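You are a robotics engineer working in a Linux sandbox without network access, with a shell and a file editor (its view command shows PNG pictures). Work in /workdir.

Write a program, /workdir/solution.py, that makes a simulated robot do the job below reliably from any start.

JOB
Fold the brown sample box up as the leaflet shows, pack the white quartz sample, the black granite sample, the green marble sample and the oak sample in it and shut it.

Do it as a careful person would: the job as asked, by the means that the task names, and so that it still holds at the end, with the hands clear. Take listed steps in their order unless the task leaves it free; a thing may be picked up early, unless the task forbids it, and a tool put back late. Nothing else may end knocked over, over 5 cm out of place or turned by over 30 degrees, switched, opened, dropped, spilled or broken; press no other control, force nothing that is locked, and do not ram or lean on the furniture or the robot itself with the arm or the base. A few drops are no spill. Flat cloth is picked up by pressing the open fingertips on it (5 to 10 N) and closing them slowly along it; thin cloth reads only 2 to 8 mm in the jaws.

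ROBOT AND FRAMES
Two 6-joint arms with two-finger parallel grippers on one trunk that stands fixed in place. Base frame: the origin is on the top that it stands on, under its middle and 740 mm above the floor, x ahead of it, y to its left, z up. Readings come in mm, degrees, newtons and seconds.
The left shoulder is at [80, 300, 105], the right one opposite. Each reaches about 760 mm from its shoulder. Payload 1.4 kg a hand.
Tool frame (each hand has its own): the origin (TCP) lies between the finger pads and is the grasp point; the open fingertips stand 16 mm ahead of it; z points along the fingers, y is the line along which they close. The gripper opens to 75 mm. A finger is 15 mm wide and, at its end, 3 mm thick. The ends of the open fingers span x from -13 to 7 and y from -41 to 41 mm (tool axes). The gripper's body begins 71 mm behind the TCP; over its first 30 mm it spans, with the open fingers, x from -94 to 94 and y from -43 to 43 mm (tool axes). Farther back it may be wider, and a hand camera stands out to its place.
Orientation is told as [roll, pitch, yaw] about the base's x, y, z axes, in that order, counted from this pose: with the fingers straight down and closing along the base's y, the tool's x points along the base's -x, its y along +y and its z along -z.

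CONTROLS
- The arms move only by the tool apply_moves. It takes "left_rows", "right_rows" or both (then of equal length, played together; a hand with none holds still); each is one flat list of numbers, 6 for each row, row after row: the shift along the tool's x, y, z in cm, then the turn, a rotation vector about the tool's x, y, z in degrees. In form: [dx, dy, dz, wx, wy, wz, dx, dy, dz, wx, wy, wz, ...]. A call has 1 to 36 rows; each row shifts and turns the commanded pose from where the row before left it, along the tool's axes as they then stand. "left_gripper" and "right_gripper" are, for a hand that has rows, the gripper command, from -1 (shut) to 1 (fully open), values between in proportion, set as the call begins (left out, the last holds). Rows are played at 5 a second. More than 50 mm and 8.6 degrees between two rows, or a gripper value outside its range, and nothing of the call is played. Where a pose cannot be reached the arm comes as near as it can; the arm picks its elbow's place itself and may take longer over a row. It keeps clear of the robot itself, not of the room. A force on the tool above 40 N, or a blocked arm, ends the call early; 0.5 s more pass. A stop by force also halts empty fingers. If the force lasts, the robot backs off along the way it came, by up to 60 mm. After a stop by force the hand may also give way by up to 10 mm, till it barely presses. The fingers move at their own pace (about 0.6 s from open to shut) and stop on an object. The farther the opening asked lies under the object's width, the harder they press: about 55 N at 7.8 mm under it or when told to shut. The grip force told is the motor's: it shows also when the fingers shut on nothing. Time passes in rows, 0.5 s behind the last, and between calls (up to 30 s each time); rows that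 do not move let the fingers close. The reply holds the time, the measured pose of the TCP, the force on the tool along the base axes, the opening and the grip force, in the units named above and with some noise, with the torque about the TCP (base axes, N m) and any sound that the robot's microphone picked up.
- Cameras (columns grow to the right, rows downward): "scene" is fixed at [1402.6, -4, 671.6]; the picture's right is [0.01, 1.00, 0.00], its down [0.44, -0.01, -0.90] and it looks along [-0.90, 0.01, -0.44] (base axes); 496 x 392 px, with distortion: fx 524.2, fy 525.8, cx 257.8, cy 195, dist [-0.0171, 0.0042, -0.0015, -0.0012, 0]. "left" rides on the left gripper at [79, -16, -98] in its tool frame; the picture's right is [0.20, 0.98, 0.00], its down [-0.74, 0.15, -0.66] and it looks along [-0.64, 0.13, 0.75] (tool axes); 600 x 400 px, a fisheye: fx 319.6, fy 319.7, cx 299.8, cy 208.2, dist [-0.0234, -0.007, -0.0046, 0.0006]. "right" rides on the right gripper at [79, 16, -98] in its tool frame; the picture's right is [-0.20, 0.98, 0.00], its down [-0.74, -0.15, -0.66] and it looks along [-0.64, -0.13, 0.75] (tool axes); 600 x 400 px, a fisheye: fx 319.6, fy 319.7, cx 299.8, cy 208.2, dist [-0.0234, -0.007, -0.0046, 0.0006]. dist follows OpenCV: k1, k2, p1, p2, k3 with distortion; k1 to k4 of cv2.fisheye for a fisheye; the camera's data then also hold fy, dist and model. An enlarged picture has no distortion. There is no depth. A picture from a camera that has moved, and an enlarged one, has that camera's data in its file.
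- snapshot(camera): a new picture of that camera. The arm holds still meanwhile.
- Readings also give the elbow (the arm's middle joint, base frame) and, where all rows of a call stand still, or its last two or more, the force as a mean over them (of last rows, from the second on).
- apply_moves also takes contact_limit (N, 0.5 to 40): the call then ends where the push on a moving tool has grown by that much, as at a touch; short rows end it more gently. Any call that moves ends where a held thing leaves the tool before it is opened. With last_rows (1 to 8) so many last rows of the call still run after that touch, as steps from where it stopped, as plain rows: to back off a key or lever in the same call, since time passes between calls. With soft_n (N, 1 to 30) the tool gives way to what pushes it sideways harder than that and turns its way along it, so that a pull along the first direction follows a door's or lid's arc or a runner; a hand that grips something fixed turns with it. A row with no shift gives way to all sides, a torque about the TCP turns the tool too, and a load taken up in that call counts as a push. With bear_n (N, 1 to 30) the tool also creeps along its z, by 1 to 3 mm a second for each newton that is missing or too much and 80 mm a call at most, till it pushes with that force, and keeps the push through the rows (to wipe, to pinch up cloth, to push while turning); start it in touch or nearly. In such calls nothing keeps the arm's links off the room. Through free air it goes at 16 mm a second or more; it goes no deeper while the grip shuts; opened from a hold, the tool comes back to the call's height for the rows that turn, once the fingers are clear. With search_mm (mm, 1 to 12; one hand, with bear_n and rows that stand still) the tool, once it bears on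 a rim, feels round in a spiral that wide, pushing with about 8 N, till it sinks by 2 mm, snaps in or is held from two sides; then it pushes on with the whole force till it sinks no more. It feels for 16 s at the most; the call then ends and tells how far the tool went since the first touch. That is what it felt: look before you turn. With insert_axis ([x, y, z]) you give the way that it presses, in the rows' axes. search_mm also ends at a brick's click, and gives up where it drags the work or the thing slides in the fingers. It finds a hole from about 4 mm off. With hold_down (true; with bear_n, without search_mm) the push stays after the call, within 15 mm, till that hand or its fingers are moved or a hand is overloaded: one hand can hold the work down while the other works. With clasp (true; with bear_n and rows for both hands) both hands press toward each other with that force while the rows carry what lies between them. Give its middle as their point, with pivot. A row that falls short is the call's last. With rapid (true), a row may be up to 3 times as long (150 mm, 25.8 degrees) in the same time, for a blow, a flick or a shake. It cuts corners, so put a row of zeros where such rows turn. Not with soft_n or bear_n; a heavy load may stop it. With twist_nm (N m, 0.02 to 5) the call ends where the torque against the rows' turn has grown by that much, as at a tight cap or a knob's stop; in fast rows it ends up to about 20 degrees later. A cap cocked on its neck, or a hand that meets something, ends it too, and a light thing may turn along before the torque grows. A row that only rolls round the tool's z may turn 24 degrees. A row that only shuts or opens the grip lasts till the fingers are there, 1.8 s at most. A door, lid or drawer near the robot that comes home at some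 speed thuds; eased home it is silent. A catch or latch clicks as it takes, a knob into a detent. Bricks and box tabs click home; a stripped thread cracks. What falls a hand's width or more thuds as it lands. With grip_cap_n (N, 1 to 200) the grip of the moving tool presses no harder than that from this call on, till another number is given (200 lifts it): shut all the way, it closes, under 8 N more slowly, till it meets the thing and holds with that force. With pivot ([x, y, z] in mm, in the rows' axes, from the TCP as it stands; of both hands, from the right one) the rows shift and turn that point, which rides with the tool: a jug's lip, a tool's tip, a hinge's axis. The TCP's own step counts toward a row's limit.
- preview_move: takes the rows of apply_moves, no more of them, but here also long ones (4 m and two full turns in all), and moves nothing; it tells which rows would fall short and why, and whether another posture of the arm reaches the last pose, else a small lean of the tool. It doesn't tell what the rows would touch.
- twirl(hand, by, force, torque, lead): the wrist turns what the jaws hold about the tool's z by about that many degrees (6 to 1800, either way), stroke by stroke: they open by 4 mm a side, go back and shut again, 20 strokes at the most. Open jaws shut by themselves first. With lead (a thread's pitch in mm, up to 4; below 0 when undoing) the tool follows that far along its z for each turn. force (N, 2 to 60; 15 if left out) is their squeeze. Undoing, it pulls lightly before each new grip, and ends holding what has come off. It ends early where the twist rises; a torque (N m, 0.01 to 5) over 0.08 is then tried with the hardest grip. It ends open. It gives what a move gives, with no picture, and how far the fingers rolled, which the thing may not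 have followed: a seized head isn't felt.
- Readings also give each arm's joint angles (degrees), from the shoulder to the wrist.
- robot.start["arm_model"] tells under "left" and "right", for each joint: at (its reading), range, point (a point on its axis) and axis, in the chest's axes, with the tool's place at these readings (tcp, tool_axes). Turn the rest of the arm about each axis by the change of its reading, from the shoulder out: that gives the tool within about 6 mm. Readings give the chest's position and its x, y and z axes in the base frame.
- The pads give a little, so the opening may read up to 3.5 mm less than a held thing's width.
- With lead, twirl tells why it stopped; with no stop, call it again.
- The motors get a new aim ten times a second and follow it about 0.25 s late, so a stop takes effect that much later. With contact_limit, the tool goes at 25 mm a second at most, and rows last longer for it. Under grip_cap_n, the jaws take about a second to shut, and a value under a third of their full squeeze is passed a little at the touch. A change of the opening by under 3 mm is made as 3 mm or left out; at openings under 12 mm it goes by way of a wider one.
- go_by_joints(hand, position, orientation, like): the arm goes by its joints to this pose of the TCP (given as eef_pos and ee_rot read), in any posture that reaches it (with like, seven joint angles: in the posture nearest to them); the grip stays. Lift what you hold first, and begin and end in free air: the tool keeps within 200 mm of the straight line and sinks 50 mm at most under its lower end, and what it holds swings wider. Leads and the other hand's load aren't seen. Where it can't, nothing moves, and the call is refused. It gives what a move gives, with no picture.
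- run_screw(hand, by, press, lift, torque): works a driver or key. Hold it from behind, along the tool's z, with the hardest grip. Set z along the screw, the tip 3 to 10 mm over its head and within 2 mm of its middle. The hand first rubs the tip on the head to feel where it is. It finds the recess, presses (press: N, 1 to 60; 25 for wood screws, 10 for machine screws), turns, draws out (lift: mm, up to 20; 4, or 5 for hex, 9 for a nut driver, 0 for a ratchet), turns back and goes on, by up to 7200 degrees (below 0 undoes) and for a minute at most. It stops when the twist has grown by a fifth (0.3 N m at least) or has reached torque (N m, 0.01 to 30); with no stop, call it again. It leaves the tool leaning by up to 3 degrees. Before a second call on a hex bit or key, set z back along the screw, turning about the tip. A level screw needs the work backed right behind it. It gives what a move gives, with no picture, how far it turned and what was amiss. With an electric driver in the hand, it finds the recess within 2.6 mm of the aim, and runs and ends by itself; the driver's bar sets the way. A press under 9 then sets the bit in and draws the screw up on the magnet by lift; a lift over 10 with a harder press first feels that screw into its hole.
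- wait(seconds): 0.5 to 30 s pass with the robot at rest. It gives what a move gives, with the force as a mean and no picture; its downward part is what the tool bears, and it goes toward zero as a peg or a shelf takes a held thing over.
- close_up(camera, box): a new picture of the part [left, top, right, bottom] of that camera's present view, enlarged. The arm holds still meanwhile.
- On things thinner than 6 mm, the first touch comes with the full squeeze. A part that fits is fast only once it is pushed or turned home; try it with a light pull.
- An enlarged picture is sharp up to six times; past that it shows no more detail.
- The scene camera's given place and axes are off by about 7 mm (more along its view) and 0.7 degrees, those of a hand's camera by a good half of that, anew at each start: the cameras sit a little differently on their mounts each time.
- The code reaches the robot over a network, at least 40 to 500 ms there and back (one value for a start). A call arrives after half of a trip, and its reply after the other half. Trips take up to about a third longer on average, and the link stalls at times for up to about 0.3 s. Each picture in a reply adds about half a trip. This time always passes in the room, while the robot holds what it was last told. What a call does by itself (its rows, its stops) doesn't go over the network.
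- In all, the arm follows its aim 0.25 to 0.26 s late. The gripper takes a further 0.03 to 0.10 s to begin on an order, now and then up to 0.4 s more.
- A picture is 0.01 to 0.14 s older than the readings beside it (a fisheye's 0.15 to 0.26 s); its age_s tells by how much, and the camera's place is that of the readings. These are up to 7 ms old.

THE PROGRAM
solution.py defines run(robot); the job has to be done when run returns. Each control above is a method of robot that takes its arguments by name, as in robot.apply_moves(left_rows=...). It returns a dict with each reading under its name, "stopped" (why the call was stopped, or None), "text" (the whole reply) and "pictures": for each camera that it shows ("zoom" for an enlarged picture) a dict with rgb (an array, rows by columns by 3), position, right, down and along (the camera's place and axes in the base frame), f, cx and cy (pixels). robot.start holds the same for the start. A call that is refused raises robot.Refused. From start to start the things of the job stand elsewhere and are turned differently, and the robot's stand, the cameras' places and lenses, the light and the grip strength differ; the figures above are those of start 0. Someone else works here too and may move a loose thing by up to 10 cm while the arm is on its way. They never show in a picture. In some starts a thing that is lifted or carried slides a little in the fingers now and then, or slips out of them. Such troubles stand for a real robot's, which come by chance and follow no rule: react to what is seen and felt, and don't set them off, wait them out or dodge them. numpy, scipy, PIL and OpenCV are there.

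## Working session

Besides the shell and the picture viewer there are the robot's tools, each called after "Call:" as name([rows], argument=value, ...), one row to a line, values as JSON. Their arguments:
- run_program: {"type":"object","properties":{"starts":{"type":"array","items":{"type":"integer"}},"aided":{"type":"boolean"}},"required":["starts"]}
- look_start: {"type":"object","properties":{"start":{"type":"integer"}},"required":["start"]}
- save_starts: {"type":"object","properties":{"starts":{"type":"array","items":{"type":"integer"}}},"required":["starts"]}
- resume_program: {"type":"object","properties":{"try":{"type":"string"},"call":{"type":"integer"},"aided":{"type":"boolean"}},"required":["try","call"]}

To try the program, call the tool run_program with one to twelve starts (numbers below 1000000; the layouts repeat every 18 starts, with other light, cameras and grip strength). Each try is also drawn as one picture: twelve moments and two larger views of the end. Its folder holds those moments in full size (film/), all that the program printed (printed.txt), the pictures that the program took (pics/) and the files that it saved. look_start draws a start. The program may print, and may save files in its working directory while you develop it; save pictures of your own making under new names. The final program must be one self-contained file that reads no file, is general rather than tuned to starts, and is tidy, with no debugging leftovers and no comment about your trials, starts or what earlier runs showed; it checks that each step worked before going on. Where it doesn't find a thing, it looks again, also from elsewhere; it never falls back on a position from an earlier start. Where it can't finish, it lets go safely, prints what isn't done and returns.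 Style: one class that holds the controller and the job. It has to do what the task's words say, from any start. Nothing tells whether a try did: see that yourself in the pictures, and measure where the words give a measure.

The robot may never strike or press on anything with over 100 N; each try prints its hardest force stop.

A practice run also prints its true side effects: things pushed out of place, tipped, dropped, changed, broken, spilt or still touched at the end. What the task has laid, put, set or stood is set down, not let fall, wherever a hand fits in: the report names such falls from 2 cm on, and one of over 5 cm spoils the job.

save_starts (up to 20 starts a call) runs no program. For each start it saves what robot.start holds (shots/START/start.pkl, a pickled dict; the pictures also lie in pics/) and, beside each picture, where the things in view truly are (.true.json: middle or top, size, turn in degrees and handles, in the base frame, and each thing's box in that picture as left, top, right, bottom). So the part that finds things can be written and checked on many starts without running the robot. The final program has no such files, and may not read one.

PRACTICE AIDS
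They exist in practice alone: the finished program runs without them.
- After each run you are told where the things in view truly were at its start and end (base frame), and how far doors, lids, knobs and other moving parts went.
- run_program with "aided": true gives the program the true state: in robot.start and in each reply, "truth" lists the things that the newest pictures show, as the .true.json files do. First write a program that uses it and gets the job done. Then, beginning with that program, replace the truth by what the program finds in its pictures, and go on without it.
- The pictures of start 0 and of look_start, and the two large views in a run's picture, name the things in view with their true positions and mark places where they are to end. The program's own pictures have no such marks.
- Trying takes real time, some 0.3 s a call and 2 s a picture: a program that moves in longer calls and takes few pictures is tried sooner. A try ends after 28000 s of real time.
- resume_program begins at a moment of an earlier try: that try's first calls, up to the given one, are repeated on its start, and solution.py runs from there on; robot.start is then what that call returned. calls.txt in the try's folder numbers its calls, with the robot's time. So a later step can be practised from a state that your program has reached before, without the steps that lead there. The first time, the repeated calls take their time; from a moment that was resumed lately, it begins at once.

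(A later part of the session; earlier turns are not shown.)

Call:
run_program(starts=[99,104,101,105,106,107,94,96], aided=true)

```text
start 99: the program crashed; ended at 1282 s after 511 calls; force stops 0; side effects: sb marble is still touched; picture: runs/110_start99/film.png
truly, at the start (base frame, mm): brown sample box middle [307.0, -93.0, 2.0], turned 17.0 degrees; white quartz sample middle [560.0, 67.0, 14.0], turned -148.0 degrees; brown sample box inside top [307.0, -91.0, 3.0], turned 17.0 degrees; black granite sample middle [439.0, 97.0, 14.0], turned -148.0 degrees; green marble sample middle [495.0, 20.0, 14.0], turned -140.0 degrees; oak sample middle [503.0, 144.0, 14.0], turned -147.0 degrees; brown sample box inner wall middle [353.0, -241.0, 2.0], turned to 0.0 degrees (shut 90.0, open 0.0); brown sample box wall top middle [345.0, -216.0, 2.0], turned to -0.0 degrees (shut 90.0, open 0.0); brown sample box front wall middle [337.0, -189.0, 2.0], turned to -0.0 degrees (shut 90.0, open 0.0); brown sample box right front ear middle [434.0, -161.0, 2.0], turned to -0.0 degrees (shut 90.0, open 0.0); brown sample box left front ear middle [242.0, -221.0, 2.0], turned to -0.0 degrees (shut 90.0, open 0.0); brown sample box right lid wing middle [335.0, 124.0, 2.0], turned to 0.0 degrees (shut 90.0, open 0.0); brown sample box lid flap middle [223.0, 181.0, 2.0], turned to 0.0 degrees (shut 90.0, open 0.0); red t-shirt middle [184.0, 425.0, 34.0], its own corners (two of the hem, then the upper outer ends) [[221.0, 431.0, 1.0], [173.0, 397.0, 1.0], [140.0, 336.0, 1.0], [189.0, 491.0, 1.0]], the middle of its top edge [157.0, 403.0, 60.0], 17% lying open; brown sample box right side middle [404.0, -63.0, 2.0], turned to -0.0 degrees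 (shut 90.0, open 0.0); blue sample tray middle [499.0, 82.0, 6.0], turned -144.0 degrees
truly, at the end (base frame, mm): brown sample box middle [219.0, 196.0, 2.0], turned -169.0 degrees; white quartz sample middle [254.0, 177.0, 13.0], turned -167.0 degrees; brown sample box inside top [220.0, 194.0, 3.0], turned -169.0 degrees; black granite sample middle [197.0, 167.0, 13.0], turned 101.0 degrees; green marble sample middle [245.0, 409.0, 234.0], turned -63.0 degrees; oak sample middle [505.0, 144.0, 14.0], turned -147.0 degrees; red t-shirt middle [184.0, 425.0, 34.0], its own corners (two of the hem, then the upper outer ends) [[221.0, 431.0, 1.0], [173.0, 397.0, 1.0], [140.0, 336.0, 1.0], [189.0, 491.0, 1.0]], the middle of its top edge [157.0, 403.0, 60.0], 17% lying open; brown sample box wall top middle [206.0, 268.0, 50.0], turned to 83.0 degrees (shut 90.0, open 0.0); brown sample box left front ear middle [253.0, 277.0, 26.0], turned to 89.6 degrees (shut 90.0, open 0.0); brown sample box front wall middle [205.0, 271.0, 26.0], turned to 89.4 degrees (shut 90.0, open 0.0); brown sample box inner wall middle [206.0, 264.0, 27.0], turned to 96.1 degrees (shut 90.0, open 0.0); brown sample box left side middle [295.0, 210.0, 26.0], turned to 88.8 degrees (shut 90.0, open 0.0); brown sample box right side middle [145.0, 182.0, 26.0], turned to 91.5 degrees (shut 90.0, open 0.0); brown sample box left back ear middle [282.0, 134.0, 26.0], turned to 91.3 degrees (shut 90.0, open 0.0); brown sample box right back ear middle [185.0, 116.0, 25.0], turned to 92.9 degrees (shut 90.0, open 0.0); brown sample box lid flap middle [271.0, -72.0, 42.0], turned to 65.1 degrees (shut 90.0, open 0.0)
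truly, parts that move: brown sample box inner wall turns from 90 (shut) to 0 (open) degrees: 0 at the start, -8.1 to 107 on the way, 96.1 at the end; brown sample box wall top turns from 90 (shut) to 0 (open) degrees: -0 at the start, -0 to 119.2 on the way, 83 at the end; brown sample box front wall turns from 90 (shut) to 0 (open) degrees: -0 at the start, -0 to 91 on the way, 89.4 at the end; brown sample box right front ear turns from 90 (shut) to 0 (open) degrees: -0 at the start, -3.8 to 160.9 on the way, 89.6 at the end; brown sample box left front ear turns from 90 (shut) to 0 (open) degrees: -0 at the start, -0 to 159 on the way, 89.6 at the end; brown sample box right lid wing turns from 90 (shut) to 0 (open) degrees: 0 at the start, -0.2 to 172 on the way, 97.5 at the end; brown sample box lid flap turns from 90 (shut) to 0 (open) degrees: 0 at the start, -14.3 to 111.7 on the way, 65.1 at the end; brown sample box right side turns from 90 (shut) to 0 (open) degrees: -0 at the start, -0 to 136.3 on the way, 91.5 at the end
Traceback (most recent call last):
  File "solution.py", line 2093, in run
    d.save(); d.say('END',f'cpu {time.process_time()-d.cpu:.0f}')
    ~~~~~~^^
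  File "solution.py", line 2079, in save
    open(f'state_{s.ncall}.txt','w').write(base64.b64encode(zlib.compress(pickle.dumps(d))).decode()); pickle.dump(s.log,open('log.pkl','wb'))
                                                                          ~~~~~~~~~~~~^^^
_pickle.PicklingError: Can't pickle <class '<run_path>.Aim'>: import of module '<run_path>' failed

start 104: the program ran to its end; ended at 1162 s after 510 calls; force stops 0; side effects: none; picture: runs/110_start104/film.png
truly, at the start (base frame, mm): brown sample box middle [303.0, -185.0, 2.0], turned 10.0 degrees; white quartz sample middle [422.0, 214.0, 14.0], turned -1.0 degrees; brown sample box inside top [302.0, -183.0, 3.0], turned 10.0 degrees; black granite sample middle [507.0, 122.0, 14.0], turned -1.0 degrees; green marble sample middle [502.0, 218.0, 14.0], turned 7.0 degrees; oak sample middle [427.0, 118.0, 14.0], turned 0.0 degrees; brown sample box right front ear middle [419.0, -268.0, 2.0], turned to -0.0 degrees (shut 90.0, open 0.0); brown sample box wall top middle [325.0, -311.0, 2.0], turned to -0.0 degrees (shut 90.0, open 0.0); brown sample box front wall middle [320.0, -284.0, 2.0], turned to -0.0 degrees (shut 90.0, open 0.0); brown sample box inner wall middle [329.0, -338.0, 2.0], turned to -0.0 degrees (shut 90.0, open 0.0); blue sample tray middle [465.0, 168.0, 6.0], turned 3.0 degrees; brown sample box right side middle [402.0, -167.0, 2.0], turned to -0.0 degrees (shut 90.0, open 0.0); brown sample box left front ear middle [221.0, -303.0, 2.0], turned to -0.0 degrees (shut 90.0, open 0.0); brown sample box left side middle [203.0, -202.0, 2.0], turned to -0.0 degrees (shut 90.0, open 0.0); brown sample box right back ear middle [384.0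, -69.0, 2.0], turned to 0.0 degrees (shut 90.0, open 0.0); brown sample box lid flap middle [253.0, 98.0, 2.0], turned to 0.0 degrees (shut 90.0, open 0.0)
truly, at the end (base frame, mm): brown sample box middle [251.0, 118.0, 2.0], turned -172.0 degrees; brown sample box inside top [251.0, 117.0, 3.0], turned -172.0 degrees; red t-shirt middle [184.0, 496.0, 34.0], its own corners (two of the hem, then the upper outer ends) [[221.0, 501.0, 1.0], [173.0, 468.0, 1.0], [140.0, 406.0, 1.0], [189.0, 562.0, 1.0]], the middle of its top edge [157.0, 474.0, 60.0], 17% lying open; brown sample box wall top middle [240.0, 191.0, 50.0], turned to 83.2 degrees (shut 90.0, open 0.0); brown sample box front wall middle [240.0, 195.0, 26.0], turned to 89.4 degrees (shut 90.0, open 0.0); brown sample box lid flap middle [241.0, 183.0, 31.0], turned to 87.3 degrees (shut 90.0, open 0.0); brown sample box inner wall middle [241.0, 187.0, 27.0], turned to 95.9 degrees (shut 90.0, open 0.0); brown sample box lid middle [252.0, 111.0, 50.0], turned to 92.3 degrees (shut 90.0, open 0.0); brown sample box left side middle [327.0, 129.0, 26.0], turned to 89.2 degrees (shut 90.0, open 0.0); brown sample box right lid wing middle [181.0, 105.0, 32.0], turned to 94.1 degrees (shut 90.0, open 0.0); brown sample box right side middle [174.0, 108.0, 26.0], turned to 89.2 degrees (shut 90.0, open 0.0); blue sample tray middle [465.0, 168.0, 6.0], turned 3.0 degrees; brown sample box back wall middle [261.0, 41.0, 26.0], turned to 87.4 degrees (shut 90.0, open 0.0); brown sample box right back ear middle [211.0, 39.0, 26.0], turned to 89.5 degrees (shut 90.0, open 0.0)
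truly, parts that move: brown sample box right front ear turns from 90 (shut) to 0 (open) degrees: -0 at the start, -5.8 to 159.8 on the way, 89.6 at the end; brown sample box wall top turns from 90 (shut) to 0 (open) degrees: -0 at the start, -0 to 121.9 on the way, 83.2 at the end; brown sample box front wall turns from 90 (shut) to 0 (open) degrees: -0 at the start, -0 to 90.9 on the way, 89.4 at the end; brown sample box inner wall turns from 90 (shut) to 0 (open) degrees: -0 at the start, -7 to 111.5 on the way, 95.9 at the end; brown sample box right side turns from 90 (shut) to 0 (open) degrees: -0 at the start, -0 to 137.3 on the way, 89.2 at the end; brown sample box left front ear turns from 90 (shut) to 0 (open) degrees: -0 at the start, -4.4 to 160.4 on the way, 89.6 at the end; brown sample box left side turns from 90 (shut) to 0 (open) degrees: -0 at the start, -0 to 136.6 on the way, 89.2 at the end; brown sample box right back ear turns from 90 (shut) to 0 (open) degrees: 0 at the start, -5.8 to 172.1 on the way, 89.5 at the end
END [('fold the left side up', 2)] after shut the lid

start 101: the program ran to its end; ended at 1281 s after 538 calls; force stops 0; side effects: none; picture: runs/110_start101/film.png
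truly, at the start (base frame, mm): brown sample box middle [172.0, -108.0, 2.0], turned 32.0 degrees; white quartz sample middle [316.0, 215.0, 14.0], turned 17.0 degrees; brown sample box inside top [171.0, -106.0, 3.0], turned 32.0 degrees; black granite sample middle [425.0, 155.0, 14.0], turned 17.0 degrees; green marble sample middle [390.0, 244.0, 14.0], turned 25.0 degrees; oak sample middle [350.0, 126.0, 14.0], turned 18.0 degrees; blue sample tray middle [370.0, 185.0, 6.0], turned 21.0 degrees; brown sample box inner wall middle [255.0, -239.0, 2.0], turned to 0.0 degrees (shut 90.0, open 0.0); brown sample box wall top middle [241.0, -216.0, 2.0], turned to -0.0 degrees (shut 90.0, open 0.0); brown sample box right front ear middle [312.0, -140.0, 2.0], turned to -0.0 degrees (shut 90.0, open 0.0); brown sample box front wall middle [226.0, -193.0, 2.0], turned to -0.0 degrees (shut 90.0, open 0.0); brown sample box left front ear middle [142.0, -248.0, 2.0], turned to -0.0 degrees (shut 90.0, open 0.0); brown sample box right side middle [257.0, -54.0, 2.0], turned to -0.0 degrees (shut 90.0, open 0.0); brown sample box right lid wing middle [141.0, 109.0, 2.0], turned to 0.0 degrees (shut 90.0, open 0.0); brown sample box right back ear middle [203.0, 31.0, 2.0], turned to 0.0 degrees (shut 90.0, open 0.0); red t-shirt middle [149.0, 531.0, 34.0], its own corners (two of the hem, then the upper outer ends) [[186.0, 537.0, 1.0], [137.0, 503.0, 1.0], [105.0, 442.0, 1.0], [154.0, 598.0, 1.0]], the middle of its top edge [121.0, 509.0, 60.0], 17% lying open
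truly, at the end (base frame, mm): brown sample box middle [217.0, -146.0, 2.0], turned 11.0 degrees; brown sample box wall top middle [231.0, -218.0, 50.0], turned to 83.6 degrees (shut 90.0, open 0.0); red t-shirt middle [149.0, 531.0, 34.0], its own corners (two of the hem, then the upper outer ends) [[186.0, 537.0, 1.0], [137.0, 503.0, 1.0], [105.0, 442.0, 1.0], [154.0, 598.0, 1.0]], the middle of its top edge [121.0, 509.0, 60.0], 17% lying open; brown sample box front wall middle [232.0, -222.0, 26.0], turned to 89.4 degrees (shut 90.0, open 0.0); brown sample box inner wall middle [230.0, -215.0, 27.0], turned to 95.5 degrees (shut 90.0, open 0.0); brown sample box lid flap middle [229.0, -210.0, 29.0], turned to 86.6 degrees (shut 90.0, open 0.0); brown sample box right front ear middle [278.0, -209.0, 26.0], turned to 89.6 degrees (shut 90.0, open 0.0); brown sample box lid middle [216.0, -139.0, 49.0], turned to 93.1 degrees (shut 90.0, open 0.0); blue sample tray middle [370.0, 185.0, 6.0], turned 21.0 degrees; brown sample box left lid wing middle [148.0, -155.0, 31.0], turned to 96.9 degrees (shut 90.0, open 0.0); brown sample box left side middle [142.0, -160.0, 26.0], turned to 89.3 degrees (shut 90.0, open 0.0); brown sample box right lid wing middle [285.0, -129.0, 31.0], turned to 96.7 degrees (shut 90.0, open 0.0); brown sample box right side middle [293.0, -132.0, 26.0], turned to 89.3 degrees (shut 90.0, open 0.0); brown sample box back wall middle [203.0, -70.0, 26.0], turned to 87.4 degrees (shut 90.0, open 0.0); brown sample box right back ear middle [253.0, -65.0, 26.0], turned to 89.4 degrees (shut 90.0, open 0.0)
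truly, parts that move: brown sample box inner wall turns from 90 (shut) to 0 (open) degrees: 0 at the start, -7.3 to 108.8 on the way, 95.5 at the end; brown sample box wall top turns from 90 (shut) to 0 (open) degrees: -0 at the start, -0 to 128.5 on the way, 83.6 at the end; brown sample box right front ear turns from 90 (shut) to 0 (open) degrees: -0 at the start, -3.8 to 160.9 on the way, 89.6 at the end; brown sample box front wall turns from 90 (shut) to 0 (open) degrees: -0 at the start, -0 to 90.5 on the way, 89.4 at the end; brown sample box left front ear turns from 90 (shut) to 0 (open) degrees: -0 at the start, -5.2 to 158.5 on the way, 89.6 at the end; brown sample box right side turns from 90 (shut) to 0 (open) degrees: -0 at the start, -0 to 136.3 on the way, 89.3 at the end; brown sample box right lid wing turns from 90 (shut) to 0 (open) degrees: 0 at the start, 0 to 172 on the way, 96.7 at the end; brown sample box right back ear turns from 90 (shut) to 0 (open) degrees: 0 at the start, -3.8 to 172.1 on the way, 89.4 at the end
END [('fold the right side up', 2), ('fold the left side up', 2)] after shut the lid

start 105: the program ran to its end; ended at 1544 s after 697 calls; force stops 0; side effects: none; picture: runs/110_start105/film.png
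truly, at the start (base frame, mm): brown sample box middle [192.0, -73.0, 2.0], turned 35.0 degrees; white quartz sample middle [429.0, 108.0, 14.0], turned -151.0 degrees; brown sample box inside top [191.0, -71.0, 3.0], turned 35.0 degrees; black granite sample middle [310.0, 146.0, 14.0], turned -151.0 degrees; green marble sample middle [361.0, 65.0, 14.0], turned -143.0 degrees; oak sample middle [377.0, 189.0, 14.0], turned -150.0 degrees; brown sample box inner wall middle [281.0, -200.0, 2.0], turned to 0.0 degrees (shut 90.0, open 0.0); blue sample tray middle [369.0, 127.0, 6.0], turned -147.0 degrees; brown sample box wall top middle [265.0, -178.0, 2.0], turned to -0.0 degrees (shut 90.0, open 0.0); brown sample box front wall middle [249.0, -155.0, 2.0], turned to -0.0 degrees (shut 90.0, open 0.0); brown sample box right front ear middle [333.0, -99.0, 2.0], turned to -0.0 degrees (shut 90.0, open 0.0); brown sample box left front ear middle [168.0, -214.0, 2.0], turned to -0.0 degrees (shut 90.0, open 0.0); brown sample box right lid wing middle [152.0, 143.0, 2.0], turned to 0.0 degrees (shut 90.0, open 0.0); brown sample box right back ear middle [217.0, 67.0, 2.0], turned to 0.0 degrees (shut 90.0, open 0.0); brown sample box right side middle [274.0, -15.0, 2.0], turned to -0.0 degrees (shut 90.0, open 0.0); red t-shirt middle [149.0, 531.0, 34.0], its own corners (two of the hem, then the upper outer ends) [[186.0, 537.0, 1.0], [137.0, 503.0, 1.0], [105.0, 442.0, 1.0], [154.0, 598.0, 1.0]], the middle of its top edge [121.0, 509.0, 60.0], 17% lying open
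truly, at the end (base frame, mm): brown sample box middle [265.0, -174.0, 2.0], turned 19.0 degrees; green marble sample middle [244.0, -206.0, 13.0], turned 18.0 degrees; brown sample box wall top middle [289.0, -243.0, 50.0], turned to 84.6 degrees (shut 90.0, open 0.0); brown sample box left front ear middle [244.0, -258.0, 26.0], turned to 89.6 degrees (shut 90.0, open 0.0); brown sample box front wall middle [290.0, -246.0, 26.0], turned to 89.4 degrees (shut 90.0, open 0.0); brown sample box inner wall middle [287.0, -239.0, 26.0], turned to 94.5 degrees (shut 90.0, open 0.0); brown sample box lid flap middle [286.0, -235.0, 27.0], turned to 85.9 degrees (shut 90.0, open 0.0); red t-shirt middle [149.0, 531.0, 34.0], its own corners (two of the hem, then the upper outer ends) [[186.0, 537.0, 1.0], [137.0, 503.0, 1.0], [105.0, 442.0, 1.0], [154.0, 598.0, 1.0]], the middle of its top edge [121.0, 509.0, 60.0], 17% lying open; brown sample box lid middle [262.0, -167.0, 48.0], turned to 93.8 degrees (shut 90.0, open 0.0); brown sample box left side middle [192.0, -199.0, 26.0], turned to 89.4 degrees (shut 90.0, open 0.0); brown sample box left lid wing middle [197.0, -192.0, 30.0], turned to 96.6 degrees (shut 90.0, open 0.0); brown sample box right lid wing middle [329.0, -147.0, 30.0], turned to 97.5 degrees (shut 90.0, open 0.0); brown sample box right side middle [337.0, -149.0, 26.0], turned to 90.6 degrees (shut 90.0, open 0.0); brown sample box left back ear middle [194.0, -120.0, 26.0], turned to 89.5 degrees (shut 90.0, open 0.0); brown sample box back wall middle [239.0, -100.0, 26.0], turned to 87.5 degrees (shut 90.0, open 0.0); blue sample tray middle [369.0, 127.0, 6.0], turned -147.0 degrees
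truly, parts that move: brown sample box inner wall turns from 90 (shut) to 0 (open) degrees: 0 at the start, -8.7 to 102.9 on the way, 94.5 at the end; brown sample box wall top turns from 90 (shut) to 0 (open) degrees: -0 at the start, -0 to 117.4 on the way, 84.6 at the end; brown sample box front wall turns from 90 (shut) to 0 (open) degrees: -0 at the start, -0 to 90.5 on the way, 89.4 at the end; brown sample box right front ear turns from 90 (shut) to 0 (open) degrees: -0 at the start, -2.7 to 161.5 on the way, 89.6 at the end; brown sample box left front ear turns from 90 (shut) to 0 (open) degrees: -0 at the start, -8 to 160.9 on the way, 89.6 at the end; brown sample box right lid wing turns from 90 (shut) to 0 (open) degrees: 0 at the start, 0 to 172 on the way, 97.5 at the end; brown sample box right back ear turns from 90 (shut) to 0 (open) degrees: 0 at the start, -2.7 to 172.1 on the way, 90.5 at the end; brown sample box right side turns from 90 (shut) to 0 (open) degrees: -0 at the start, -0 to 135.8 on the way, 90.6 at the end
END [('fold the left side up', 2), ('lock the front wall', 2), ('pack the oak sample', 3)] after shut the lid

start 106: the program ran to its end; ended at 1650 s after 609 calls; force stops 0; side effects: none; picture: runs/110_start106/film.png
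truly, at the start (base frame, mm): brown sample box middle [193.0, -126.0, 2.0], turned 29.0 degrees; white quartz sample middle [369.0, 214.0, 14.0], turned -85.0 degrees; black granite sample middle [286.0, 120.0, 14.0], turned -85.0 degrees; green marble sample middle [381.0, 135.0, 14.0], turned -77.0 degrees; oak sample middle [274.0, 199.0, 14.0], turned -84.0 degrees; brown sample box inner wall middle [269.0, -261.0, 2.0], turned to -0.0 degrees (shut 90.0, open 0.0); blue sample tray middle [328.0, 167.0, 6.0], turned -81.0 degrees; brown sample box right front ear middle [331.0, -166.0, 2.0], turned to -0.0 degrees (shut 90.0, open 0.0); brown sample box wall top middle [256.0, -238.0, 2.0], turned to -0.0 degrees (shut 90.0, open 0.0); brown sample box front wall middle [243.0, -214.0, 2.0], turned to -0.0 degrees (shut 90.0, open 0.0); brown sample box left front ear middle [156.0, -265.0, 2.0], turned to -0.0 degrees (shut 90.0, open 0.0); brown sample box right side middle [281.0, -77.0, 2.0], turned to -0.0 degrees (shut 90.0, open 0.0); brown sample box right lid wing middle [174.0, 92.0, 2.0], turned to 0.0 degrees (shut 90.0, open 0.0); brown sample box left side middle [105.0, -176.0, 2.0], turned to -0.0 degrees (shut 90.0, open 0.0); brown sample box right back ear middle [231.0, 11.0, 2.0], turned to 0.0 degrees (shut 90.0, open 0.0); brown sample box back wall middle [143.0, -38.0, 2.0], turned to -0.0 degrees (shut 90.0, open 0.0)
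truly, at the end (base frame, mm): brown sample box middle [156.0, 57.0, 2.0], turned -148.0 degrees; white quartz sample middle [202.0, 45.0, 13.0], turned -148.0 degrees; black granite sample middle [149.0, 13.0, 13.0], turned 30.0 degrees; green marble sample middle [168.0, 95.0, 13.0], turned 122.0 degrees; oak sample middle [120.0, 63.0, 13.0], turned 122.0 degrees; red t-shirt middle [78.0, 531.0, 34.0], its own corners (two of the hem, then the upper outer ends) [[115.0, 537.0, 1.0], [67.0, 503.0, 1.0], [34.0, 442.0, 1.0], [83.0, 598.0, 1.0]], the middle of its top edge [51.0, 509.0, 60.0], 17% lying open; blue sample tray middle [329.0, 168.0, 6.0], turned -81.0 degrees; brown sample box wall top middle [117.0, 119.0, 50.0], turned to 80.1 degrees (shut 90.0, open 0.0); brown sample box left side middle [221.0, 97.0, 26.0], turned to 89.5 degrees (shut 90.0, open 0.0); brown sample box left lid wing middle [217.0, 90.0, 30.0], turned to 97.9 degrees (shut 90.0, open 0.0); brown sample box front wall middle [115.0, 122.0, 26.0], turned to 89.5 degrees (shut 90.0, open 0.0); brown sample box inner wall middle [119.0, 116.0, 27.0], turned to 98.9 degrees (shut 90.0, open 0.0); brown sample box lid flap middle [121.0, 112.0, 28.0], turned to 86.4 degrees (shut 90.0, open 0.0); brown sample box lid middle [159.0, 51.0, 49.0], turned to 93.3 degrees (shut 90.0, open 0.0); brown sample box left back ear middle [237.0, 21.0, 26.0], turned to 89.4 degrees (shut 90.0, open 0.0); brown sample box right back ear middle [152.0, -32.0, 26.0], turned to 89.6 degrees (shut 90.0, open 0.0)
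truly, parts that move: brown sample box inner wall turns from 90 (shut) to 0 (open) degrees: -0 at the start, -7.3 to 109.1 on the way, 98.9 at the end; brown sample box right front ear turns from 90 (shut) to 0 (open) degrees: -0 at the start, -2.4 to 159 on the way, 89.6 at the end; brown sample box wall top turns from 90 (shut) to 0 (open) degrees: -0 at the start, -0 to 99.1 on the way, 80.1 at the end; brown sample box front wall turns from 90 (shut) to 0 (open) degrees: -0 at the start, -0 to 91.1 on the way, 89.5 at the end; brown sample box left front ear turns from 90 (shut) to 0 (open) degrees: -0 at the start, -8.7 to 160.5 on the way, 89.6 at the end; brown sample box right side turns from 90 (shut) to 0 (open) degrees: -0 at the start, -0 to 135.6 on the way, 89.3 at the end; brown sample box right lid wing turns from 90 (shut) to 0 (open) degrees: 0 at the start, 0 to 172 on the way, 97.8 at the end; brown sample box left side turns from 90 (shut) to 0 (open) degrees: -0 at the start, -0 to 138.7 on the way, 89.5 at the end
END [('fold the left side up', 2), ('pack the white quartz sample', 2)] after shut the lid

start 107: the program ran to its end; ended at 1236 s after 509 calls; force stops 0; side effects: none; picture: runs/110_start107/film.png
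truly, at the start (base frame, mm): brown sample box middle [259.0, -203.0, 2.0], turned 173.0 degrees; white quartz sample middle [432.0, 87.0, 14.0], turned 105.0 degrees; brown sample box inside top [259.0, -205.0, 3.0], turned 173.0 degrees; black granite sample middle [497.0, 194.0, 14.0], turned 105.0 degrees; green marble sample middle [406.0, 163.0, 14.0], turned 113.0 degrees; oak sample middle [523.0, 118.0, 14.0], turned 106.0 degrees; brown sample box left back ear middle [347.0, -315.0, 2.0], turned to 0.0 degrees (shut 90.0, open 0.0); brown sample box left side middle [359.0, -215.0, 2.0], turned to -0.0 degrees (shut 90.0, open 0.0); brown sample box left lid wing middle [324.0, -412.0, 2.0], turned to 0.0 degrees (shut 90.0, open 0.0); brown sample box back wall middle [247.0, -303.0, 2.0], turned to -0.0 degrees (shut 90.0, open 0.0); blue sample tray middle [465.0, 140.0, 6.0], turned 109.0 degrees; brown sample box left front ear middle [371.0, -113.0, 2.0], turned to -0.0 degrees (shut 90.0, open 0.0); brown sample box lid middle [235.0, -398.0, 2.0], turned to 0.0 degrees (shut 90.0, open 0.0); red t-shirt middle [184.0, 425.0, 34.0], its own corners (two of the hem, then the upper outer ends) [[221.0, 431.0, 1.0], [173.0, 397.0, 1.0], [140.0, 336.0, 1.0], [189.0, 491.0, 1.0]], the middle of its top edge [157.0, 403.0, 60.0], 17% lying open; brown sample box front wall middle [271.0, -103.0, 2.0], turned to -0.0 degrees (shut 90.0, open 0.0); brown sample box right back ear middle [147.0, -290.0, 2.0], turned to 0.0 degrees (shut 90.0, open 0.0)
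truly, at the end (base frame, mm): brown sample box middle [257.0, 25.0, 2.0], turned -170.0 degrees; white quartz sample middle [292.0, -2.0, 13.0], turned 12.0 degrees; black granite sample middle [233.0, -17.0, 13.0], turned 97.0 degrees; green marble sample middle [284.0, 50.0, 13.0], turned 101.0 degrees; oak sample middle [226.0, 48.0, 13.0], turned 99.0 degrees; red t-shirt middle [184.0, 425.0, 34.0], its own corners (two of the hem, then the upper outer ends) [[221.0, 431.0, 1.0], [173.0, 397.0, 1.0], [140.0, 336.0, 1.0], [189.0, 491.0, 1.0]], the middle of its top edge [157.0, 403.0, 60.0], 17% lying open; brown sample box wall top middle [244.0, 98.0, 50.0], turned to 86.2 degrees (shut 90.0, open 0.0); brown sample box left front ear middle [291.0, 106.0, 26.0], turned to 89.6 degrees (shut 90.0, open 0.0); brown sample box front wall middle [243.0, 101.0, 26.0], turned to 89.4 degrees (shut 90.0, open 0.0); brown sample box inner wall middle [245.0, 94.0, 26.0], turned to 92.9 degrees (shut 90.0, open 0.0); brown sample box lid flap middle [245.0, 89.0, 29.0], turned to 86.6 degrees (shut 90.0, open 0.0); brown sample box right back ear middle [221.0, -56.0, 26.0], turned to 89.4 degrees (shut 90.0, open 0.0); brown sample box back wall middle [271.0, -51.0, 26.0], turned to 87.4 degrees (shut 90.0, open 0.0); blue sample tray middle [465.0, 140.0, 6.0], turned 109.0 degrees; brown sample box left back ear middle [319.0, -38.0, 26.0], turned to 89.5 degrees (shut 90.0, open 0.0); brown sample box left side middle [332.0, 39.0, 26.0], turned to 89.3 degrees (shut 90.0, open 0.0)
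truly, parts that move: brown sample box left back ear turns from 90 (shut) to 0 (open) degrees: 0 at the start, -3.8 to 172 on the way, 89.5 at the end; brown sample box left side turns from 90 (shut) to 0 (open) degrees: -0 at the start, -0 to 136.4 on the way, 89.3 at the end; brown sample box left lid wing turns from 90 (shut) to 0 (open) degrees: 0 at the start, -0.1 to 172 on the way, 97.2 at the end; brown sample box back wall turns from 90 (shut) to 0 (open) degrees: -0 at the start, -0.5 to 87.4 on the way, 87.4 at the end; brown sample box left front ear turns from 90 (shut) to 0 (open) degrees: -0 at the start, -3.8 to 159.2 on the way, 89.6 at the end; brown sample box lid turns from 90 (shut) to 0 (open) degrees: 0 at the start, -1.2 to 93.1 on the way, 93.1 at the end; brown sample box front wall turns from 90 (shut) to 0 (open) degrees: -0 at the start, -0 to 91.4 on the way, 89.4 at the end; brown sample box right back ear turns from 90 (shut) to 0 (open) degrees: 0 at the start, -5.8 to 172 on the way, 89.4 at the end
END [('pack the oak sample', 3)] after shut the lid

start 94: the program ran to its end; ended at 1082 s after 402 calls; force stops 0; side effects: none; picture: runs/110_start94/film.png
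truly, at the start (base frame, mm): brown sample box middle [270.0, -59.0, 2.0], turned 39.0 degrees; white quartz sample middle [480.0, 184.0, 14.0], turned -15.0 degrees; brown sample box inside top [269.0, -58.0, 3.0], turned 39.0 degrees; black granite sample middle [541.0, 75.0, 14.0], turned -15.0 degrees; green marble sample middle [559.0, 169.0, 14.0], turned -7.0 degrees; oak sample middle [463.0, 89.0, 14.0], turned -14.0 degrees; brown sample box inner wall middle [367.0, -180.0, 2.0], turned to 0.0 degrees (shut 90.0, open 0.0); brown sample box wall top middle [350.0, -159.0, 2.0], turned to -0.0 degrees (shut 90.0, open 0.0); brown sample box left front ear middle [255.0, -202.0, 2.0], turned to -0.0 degrees (shut 90.0, open 0.0); brown sample box front wall middle [333.0, -137.0, 2.0], turned to -0.0 degrees (shut 90.0, open 0.0); blue sample tray middle [511.0, 129.0, 6.0], turned -11.0 degrees; brown sample box right front ear middle [412.0, -76.0, 2.0], turned to -0.0 degrees (shut 90.0, open 0.0); brown sample box right lid wing middle [215.0, 153.0, 2.0], turned to 0.0 degrees (shut 90.0, open 0.0); brown sample box right back ear middle [285.0, 82.0, 2.0], turned to 0.0 degrees (shut 90.0, open 0.0); brown sample box left side middle [191.0, -122.0, 2.0], turned to -0.0 degrees (shut 90.0, open 0.0); red t-shirt middle [184.0, 496.0, 34.0], its own corners (two of the hem, then the upper outer ends) [[221.0, 501.0, 1.0], [173.0, 468.0, 1.0], [140.0, 406.0, 1.0], [189.0, 562.0, 1.0]], the middle of its top edge [157.0, 474.0, 60.0], 17% lying open
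truly, at the end (base frame, mm): brown sample box middle [378.0, -169.0, 2.0], turned 29.0 degrees; white quartz sample middle [480.0, 184.0, 14.0], turned -15.0 degrees; brown sample box inside top [377.0, -168.0, 3.0], turned 29.0 degrees; black granite sample middle [541.0, 75.0, 14.0], turned -15.0 degrees; green marble sample middle [559.0, 169.0, 14.0], turned -7.0 degrees; oak sample middle [463.0, 89.0, 14.0], turned -14.0 degrees; brown sample box left back ear middle [300.0, -130.0, 26.0], turned to 92.4 degrees (shut 90.0, open 0.0); brown sample box left lid wing middle [217.0, -36.0, 42.0], turned to 73.2 degrees (shut 90.0, open 0.0); brown sample box left side middle [311.0, -206.0, 26.0], turned to 89.4 degrees (shut 90.0, open 0.0); brown sample box back wall middle [330.0, -81.0, 6.0], turned to 11.4 degrees (shut 90.0, open 0.0); brown sample box lid middle [285.0, 1.0, 25.0], turned to -0.4 degrees (shut 90.0, open 0.0); brown sample box right back ear middle [387.0, -82.0, 26.0], turned to 91.6 degrees (shut 90.0, open 0.0); brown sample box right lid wing middle [346.0, 34.0, 43.0], turned to 98.5 degrees (shut 90.0, open 0.0); brown sample box wall top middle [414.0, -233.0, 50.0], turned to 84.2 degrees (shut 90.0, open 0.0); brown sample box right side middle [445.0, -132.0, 26.0], turned to 89.9 degrees (shut 90.0, open 0.0); brown sample box inner wall middle [412.0, -230.0, 27.0], turned to 94.9 degrees (shut 90.0, open 0.0)
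truly, parts that move: brown sample box inner wall turns from 90 (shut) to 0 (open) degrees: 0 at the start, -7.2 to 108.6 on the way, 94.9 at the end; brown sample box wall top turns from 90 (shut) to 0 (open) degrees: -0 at the start, -0 to 130.4 on the way, 84.2 at the end; brown sample box left front ear turns from 90 (shut) to 0 (open) degrees: -0 at the start, -3.8 to 159.1 on the way, 89.6 at the end; brown sample box front wall turns from 90 (shut) to 0 (open) degrees: -0 at the start, -0.1 to 91 on the way, 89.4 at the end; brown sample box right front ear turns from 90 (shut) to 0 (open) degrees: -0 at the start, -3.7 to 160.8 on the way, 89.6 at the end; brown sample box right lid wing turns from 90 (shut) to 0 (open) degrees: 0 at the start, 0 to 172 on the way, 98.5 at the end; brown sample box right back ear turns from 90 (shut) to 0 (open) degrees: 0 at the start, -3.7 to 172 on the way, 91.6 at the end; brown sample box left side turns from 90 (shut) to 0 (open) degrees: -0 at the start, -0 to 136.3 on the way, 89.4 at the end
END [('fold the left side up', 2), ('set the left wing', 4)] after set the left wing

start 96: the program ran to its end; ended at 1326 s after 511 calls; force stops 0; side effects: none; picture: runs/110_start96/film.png
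truly, at the start (base frame, mm): brown sample box middle [239.0, -90.0, 2.0], turned 73.0 degrees; white quartz sample middle [400.0, 159.0, 14.0], turned -176.0 degrees; brown sample box inside top [237.0, -89.0, 3.0], turned 73.0 degrees; black granite sample middle [308.0, 244.0, 14.0], turned -176.0 degrees; green marble sample middle [321.0, 148.0, 14.0], turned -168.0 degrees; oak sample middle [388.0, 254.0, 14.0], turned -175.0 degrees; blue sample tray middle [354.0, 201.0, 6.0], turned -172.0 degrees; brown sample box left front ear middle [307.0, -216.0, 2.0], turned to -0.0 degrees (shut 90.0, open 0.0); brown sample box inner wall middle [387.0, -135.0, 2.0], turned to -0.0 degrees (shut 90.0, open 0.0); brown sample box wall top middle [361.0, -127.0, 2.0], turned to -0.0 degrees (shut 90.0, open 0.0); brown sample box front wall middle [335.0, -119.0, 2.0], turned to -0.0 degrees (shut 90.0, open 0.0); brown sample box left side middle [209.0, -186.0, 2.0], turned to -0.0 degrees (shut 90.0, open 0.0); brown sample box right front ear middle [366.0, -24.0, 2.0], turned to -0.0 degrees (shut 90.0, open 0.0); brown sample box right side middle [268.0, 6.0, 2.0], turned to -0.0 degrees (shut 90.0, open 0.0); brown sample box left back ear middle [114.0, -157.0, 2.0], turned to 0.0 degrees (shut 90.0, open 0.0); brown sample box right back ear middle [172.0, 35.0, 2.0], turned to 0.0 degrees (shut 90.0, open 0.0)
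truly, at the end (base frame, mm): brown sample box middle [297.0, -23.0, 2.0], turned -170.0 degrees; white quartz sample middle [331.0, -50.0, 13.0], turned 98.0 degrees; brown sample box inside top [297.0, -25.0, 3.0], turned -170.0 degrees; black granite sample middle [272.0, -62.0, 13.0], turned 11.0 degrees; green marble sample middle [323.0, 8.0, 13.0], turned -171.0 degrees; oak sample middle [266.0, -4.0, 13.0], turned -171.0 degrees; red t-shirt middle [78.0, 531.0, 34.0], its own corners (two of the hem, then the upper outer ends) [[115.0, 537.0, 1.0], [67.0, 503.0, 1.0], [34.0, 442.0, 1.0], [83.0, 598.0, 1.0]], the middle of its top edge [51.0, 509.0, 60.0], 17% lying open; blue sample tray middle [354.0, 201.0, 6.0], turned -172.0 degrees; brown sample box right back ear middle [261.0, -104.0, 26.0], turned to 89.5 degrees (shut 90.0, open 0.0); brown sample box back wall middle [311.0, -100.0, 26.0], turned to 87.3 degrees (shut 90.0, open 0.0); brown sample box left back ear middle [358.0, -87.0, 25.0], turned to 89.5 degrees (shut 90.0, open 0.0); brown sample box wall top middle [284.0, 49.0, 50.0], turned to 81.8 degrees (shut 90.0, open 0.0); brown sample box front wall middle [284.0, 52.0, 26.0], turned to 89.5 degrees (shut 90.0, open 0.0); brown sample box lid middle [298.0, -30.0, 51.0], turned to 91.3 degrees (shut 90.0, open 0.0); brown sample box right lid wing middle [229.0, -39.0, 33.0], turned to 97.1 degrees (shut 90.0, open 0.0); brown sample box inner wall middle [285.0, 45.0, 27.0], turned to 97.3 degrees (shut 90.0, open 0.0)
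truly, parts that move: brown sample box left front ear turns from 90 (shut) to 0 (open) degrees: -0 at the start, -3.1 to 162.7 on the way, 89.6 at the end; brown sample box inner wall turns from 90 (shut) to 0 (open) degrees: -0 at the start, -6.9 to 110.5 on the way, 97.3 at the end; brown sample box wall top turns from 90 (shut) to 0 (open) degrees: -0 at the start, -0 to 134.6 on the way, 81.8 at the end; brown sample box front wall turns from 90 (shut) to 0 (open) degrees: -0 at the start, -0 to 90.5 on the way, 89.5 at the end; brown sample box left side turns from 90 (shut) to 0 (open) degrees: -0 at the start, -0 to 136 on the way, 91 at the end; brown sample box right front ear turns from 90 (shut) to 0 (open) degrees: -0 at the start, -1.9 to 162.2 on the way, 89.6 at the end; brown sample box right side turns from 90 (shut) to 0 (open) degrees: -0 at the start, -0 to 135.3 on the way, 89 at the end; brown sample box left back ear turns from 90 (shut) to 0 (open) degrees: 0 at the start, -3.1 to 172.1 on the way, 89.5 at the end
END [] after shut the lid
```

```bash
cd /workdir; python3 dev/sum.py 110 | sed 's/<stop [0-9]* ([a-z]* hand): left> //g' | cut -c1-200 | head -220
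```

```text
110_start94 | 29:L side up r28 LS20 | 53:L side up r31 LS80 | 72:R side up l21 RS80 | 91:L front ear in r11 LFE88 | 107:mv 260,-200,-10l40 | 119:L back ear in r26 LBE92 | 135:R front ear in r16 RFE90 
   !! Trying to set the left wing: there is no free way for the hands.
   BW12 LLW73 | 375:set L wing l10 
   !! Trying to set the left wing: there is no free way for the hands.
   BW12 LLW73 | 384:set L wing l10 
   !! Trying to set the left wing: there is no free way for the hands.
   BW11 LLW73 | 393:set L wing l10 
   !! Trying to set the left wing: there is no free way for the hands.
   BW11 LLW73 <END cpu 204 1080s> 

110_start96 | 31:R side up l32 RS82 | 54:L side up r30 LS80 | 77:R front ear in l22 RFE92 | 93:mv 220,-60,60l40 | 105:L front ear in r23 LFE91 | 121:mv 300,-40,70r40 | 133:L back ear in r15 LBE93 | 15

110_start99 | 31:R side up r22 RS79 err5,-9,-0 | 54:mv 380,-160,50l34 err5,-10,-0 | 66:L side up r34 LS77 err5,-10,-1 | 89:L front ear in r34 LFE88 err4,-10,-1 | 105:L back ear in r27 LBE92 err3,-10,-
   !! Trying to lock the front wall: stopped in row 10 (left hand): the arm was blocked (hand on something outside); the commanded pose is now the measured 
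   FW48 WT31/43 IW12/0 err2,-13,-2 | 235:lock front wall r26 <stop 1 (left hand): the arm was blocked (hand> 
   !! Trying to lock the front wall: stopped in row 1 (left hand): the arm was blocked (hand on something outside); the commanded pose is now the measured o
   FW53 WT31/48 IW18/1 err3,-12,-2 | 262:lock front wall r19 <heard: click, click> err3,-10,-2 | 301:mv 300,120,-180r31 err11,-11,-2 | 314:back wall up r13 <["right hand out of reach, approached as fa
   !! Trying to fold the back wall up: a move fell short.
   BW-0 err12,-10,-2 | 325:back wall up r14 <["right hand out of reach, approached as far > 
   !! Trying to fold the back wall up: a move fell short.
   <["right hand out of reach, approached as far > BW24/35 err10,-17,-1 | 350:back wall up r10 
   !! Trying to fold the back wall up: the box has been moved.
   BW35 err12,-7,-1 | 359:bend L wing r34 BW35 LLW77 err12,-8,-2 | 378:mv 220,200,-170r17 err15,-4,-1 | 390:bend R wing r27 BW35 RLW73 err15,-6,-1 | 410:bend flap r17 BW16 flap71/65 err15,-7,-1 | 429:
   !! Trying to pack the green marble sample: the left hand does not reach.
   
   !! Not done: could not pack the green marble sample or go on from there, since the left hand does not reach.
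   

110_start101 | 29:R side up l19 RS4 | 48:R side up l20 RS82 | 67:mv 280,-40,70l11 | 79:L side up r26 LS18 | 102:L side up r26 LS80 | 121:L front ear in r33 LFE90 | 137:L back ear in r19 LBE90 | 153:mv

110_start104 | 29:R side up r26 RS80 | 52:mv 340,-160,30r40 | 64:L side up r9 <['right hand out of reach, approached as far > 
   !! Trying to fold the left side up: a move fell short.
   LS35 | 89:L side up r15 LS81 | 108:L front ear in r39 LFE89 | 124:L back ear in r37 LBE92 | 140:mv 220,-180,30l40 | 152:R front ear in r18 RFE90 | 168:mv 260,-20,-140r40 | 180:R back ear in r16 RBE

110_start105 | 29:R side up l26 RS80 | 52:mv 300,-100,50r21 | 64:L side up r24 LS23 | 87:L side up r24 LS81 | 106:L front ear in r17 LFE88 | 122:L back ear in r17 LBE92 | 138:mv 180,-80,20r24 | 150:R 
   !! Trying to lock the front wall: the tabs have not clicked home.
   FW30 WT48/42 IW-7/-0 | 336:lock front wall r30 <heard: click, click> | 377:mv 460,-60,130l21 | 389:back wall up l20 BW37 | 403:mv 460,-60,120r40 | 415:mv 480,-40,130r40 | 427:mv 460,-60,120r40 | 43
   !! Trying to pack the oak sample: the oak sample is not in the hand.
   | 624:pack oak l27 
   !! Trying to pack the oak sample: the oak sample is not where it was.
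   | 633:pack oak r40 | 652:mv 260,-180,20l40 | 664:lid up l27 BW44 lid23 | 680:shut lid r19 BW89 lid92 <END cpu 312 1544s> 

110_start106 | 29:R side up l12 RS81 err-15,-3,1 | 52:mv 220,-40,60r19 err-15,-2,0 | 64:L side up r24 LS10 err-15,-3,0 | 83:L side up r24 LS82 err-14,-3,0 | 102:L front ear in r22 LFE90 err-14,-3,-0 |
   !! Trying to pack the white quartz sample: the white quartz sample is not where it was.
   err-13,-3,0 | 495:pack white quartz l15 err-12,-3,-0 | 513:pack black granite r24 err-12,-3,-0 | 529:pack green marble l40 err-12,-3,-0 | 545:pack oak l31 err-11,-3,-1 | 561:lid up r15 BW44 lid25 e

110_start107 | 29:L side up r32 LS81 | 52:mv 340,-160,30r40 | 65:R side up r3 RS81 | 84:L front ear in r38 LFE88 | 100:L back ear in r33 LBE90 | 116:mv 220,-260,10r40 | 128:R back ear in r25 RBE93 | 1
   !! Trying to pack the oak sample: the oak sample is not in the hand.
   | 439:pack oak l29 
   !! Trying to pack the oak sample: the oak sample is not where it was.
   | 448:pack oak l31 | 464:mv 260,20,-170r29 | 476:lid up r20 BW44 lid26 | 492:shut lid l26 BW86 lid95 <END cpu 240 1236s> 
```

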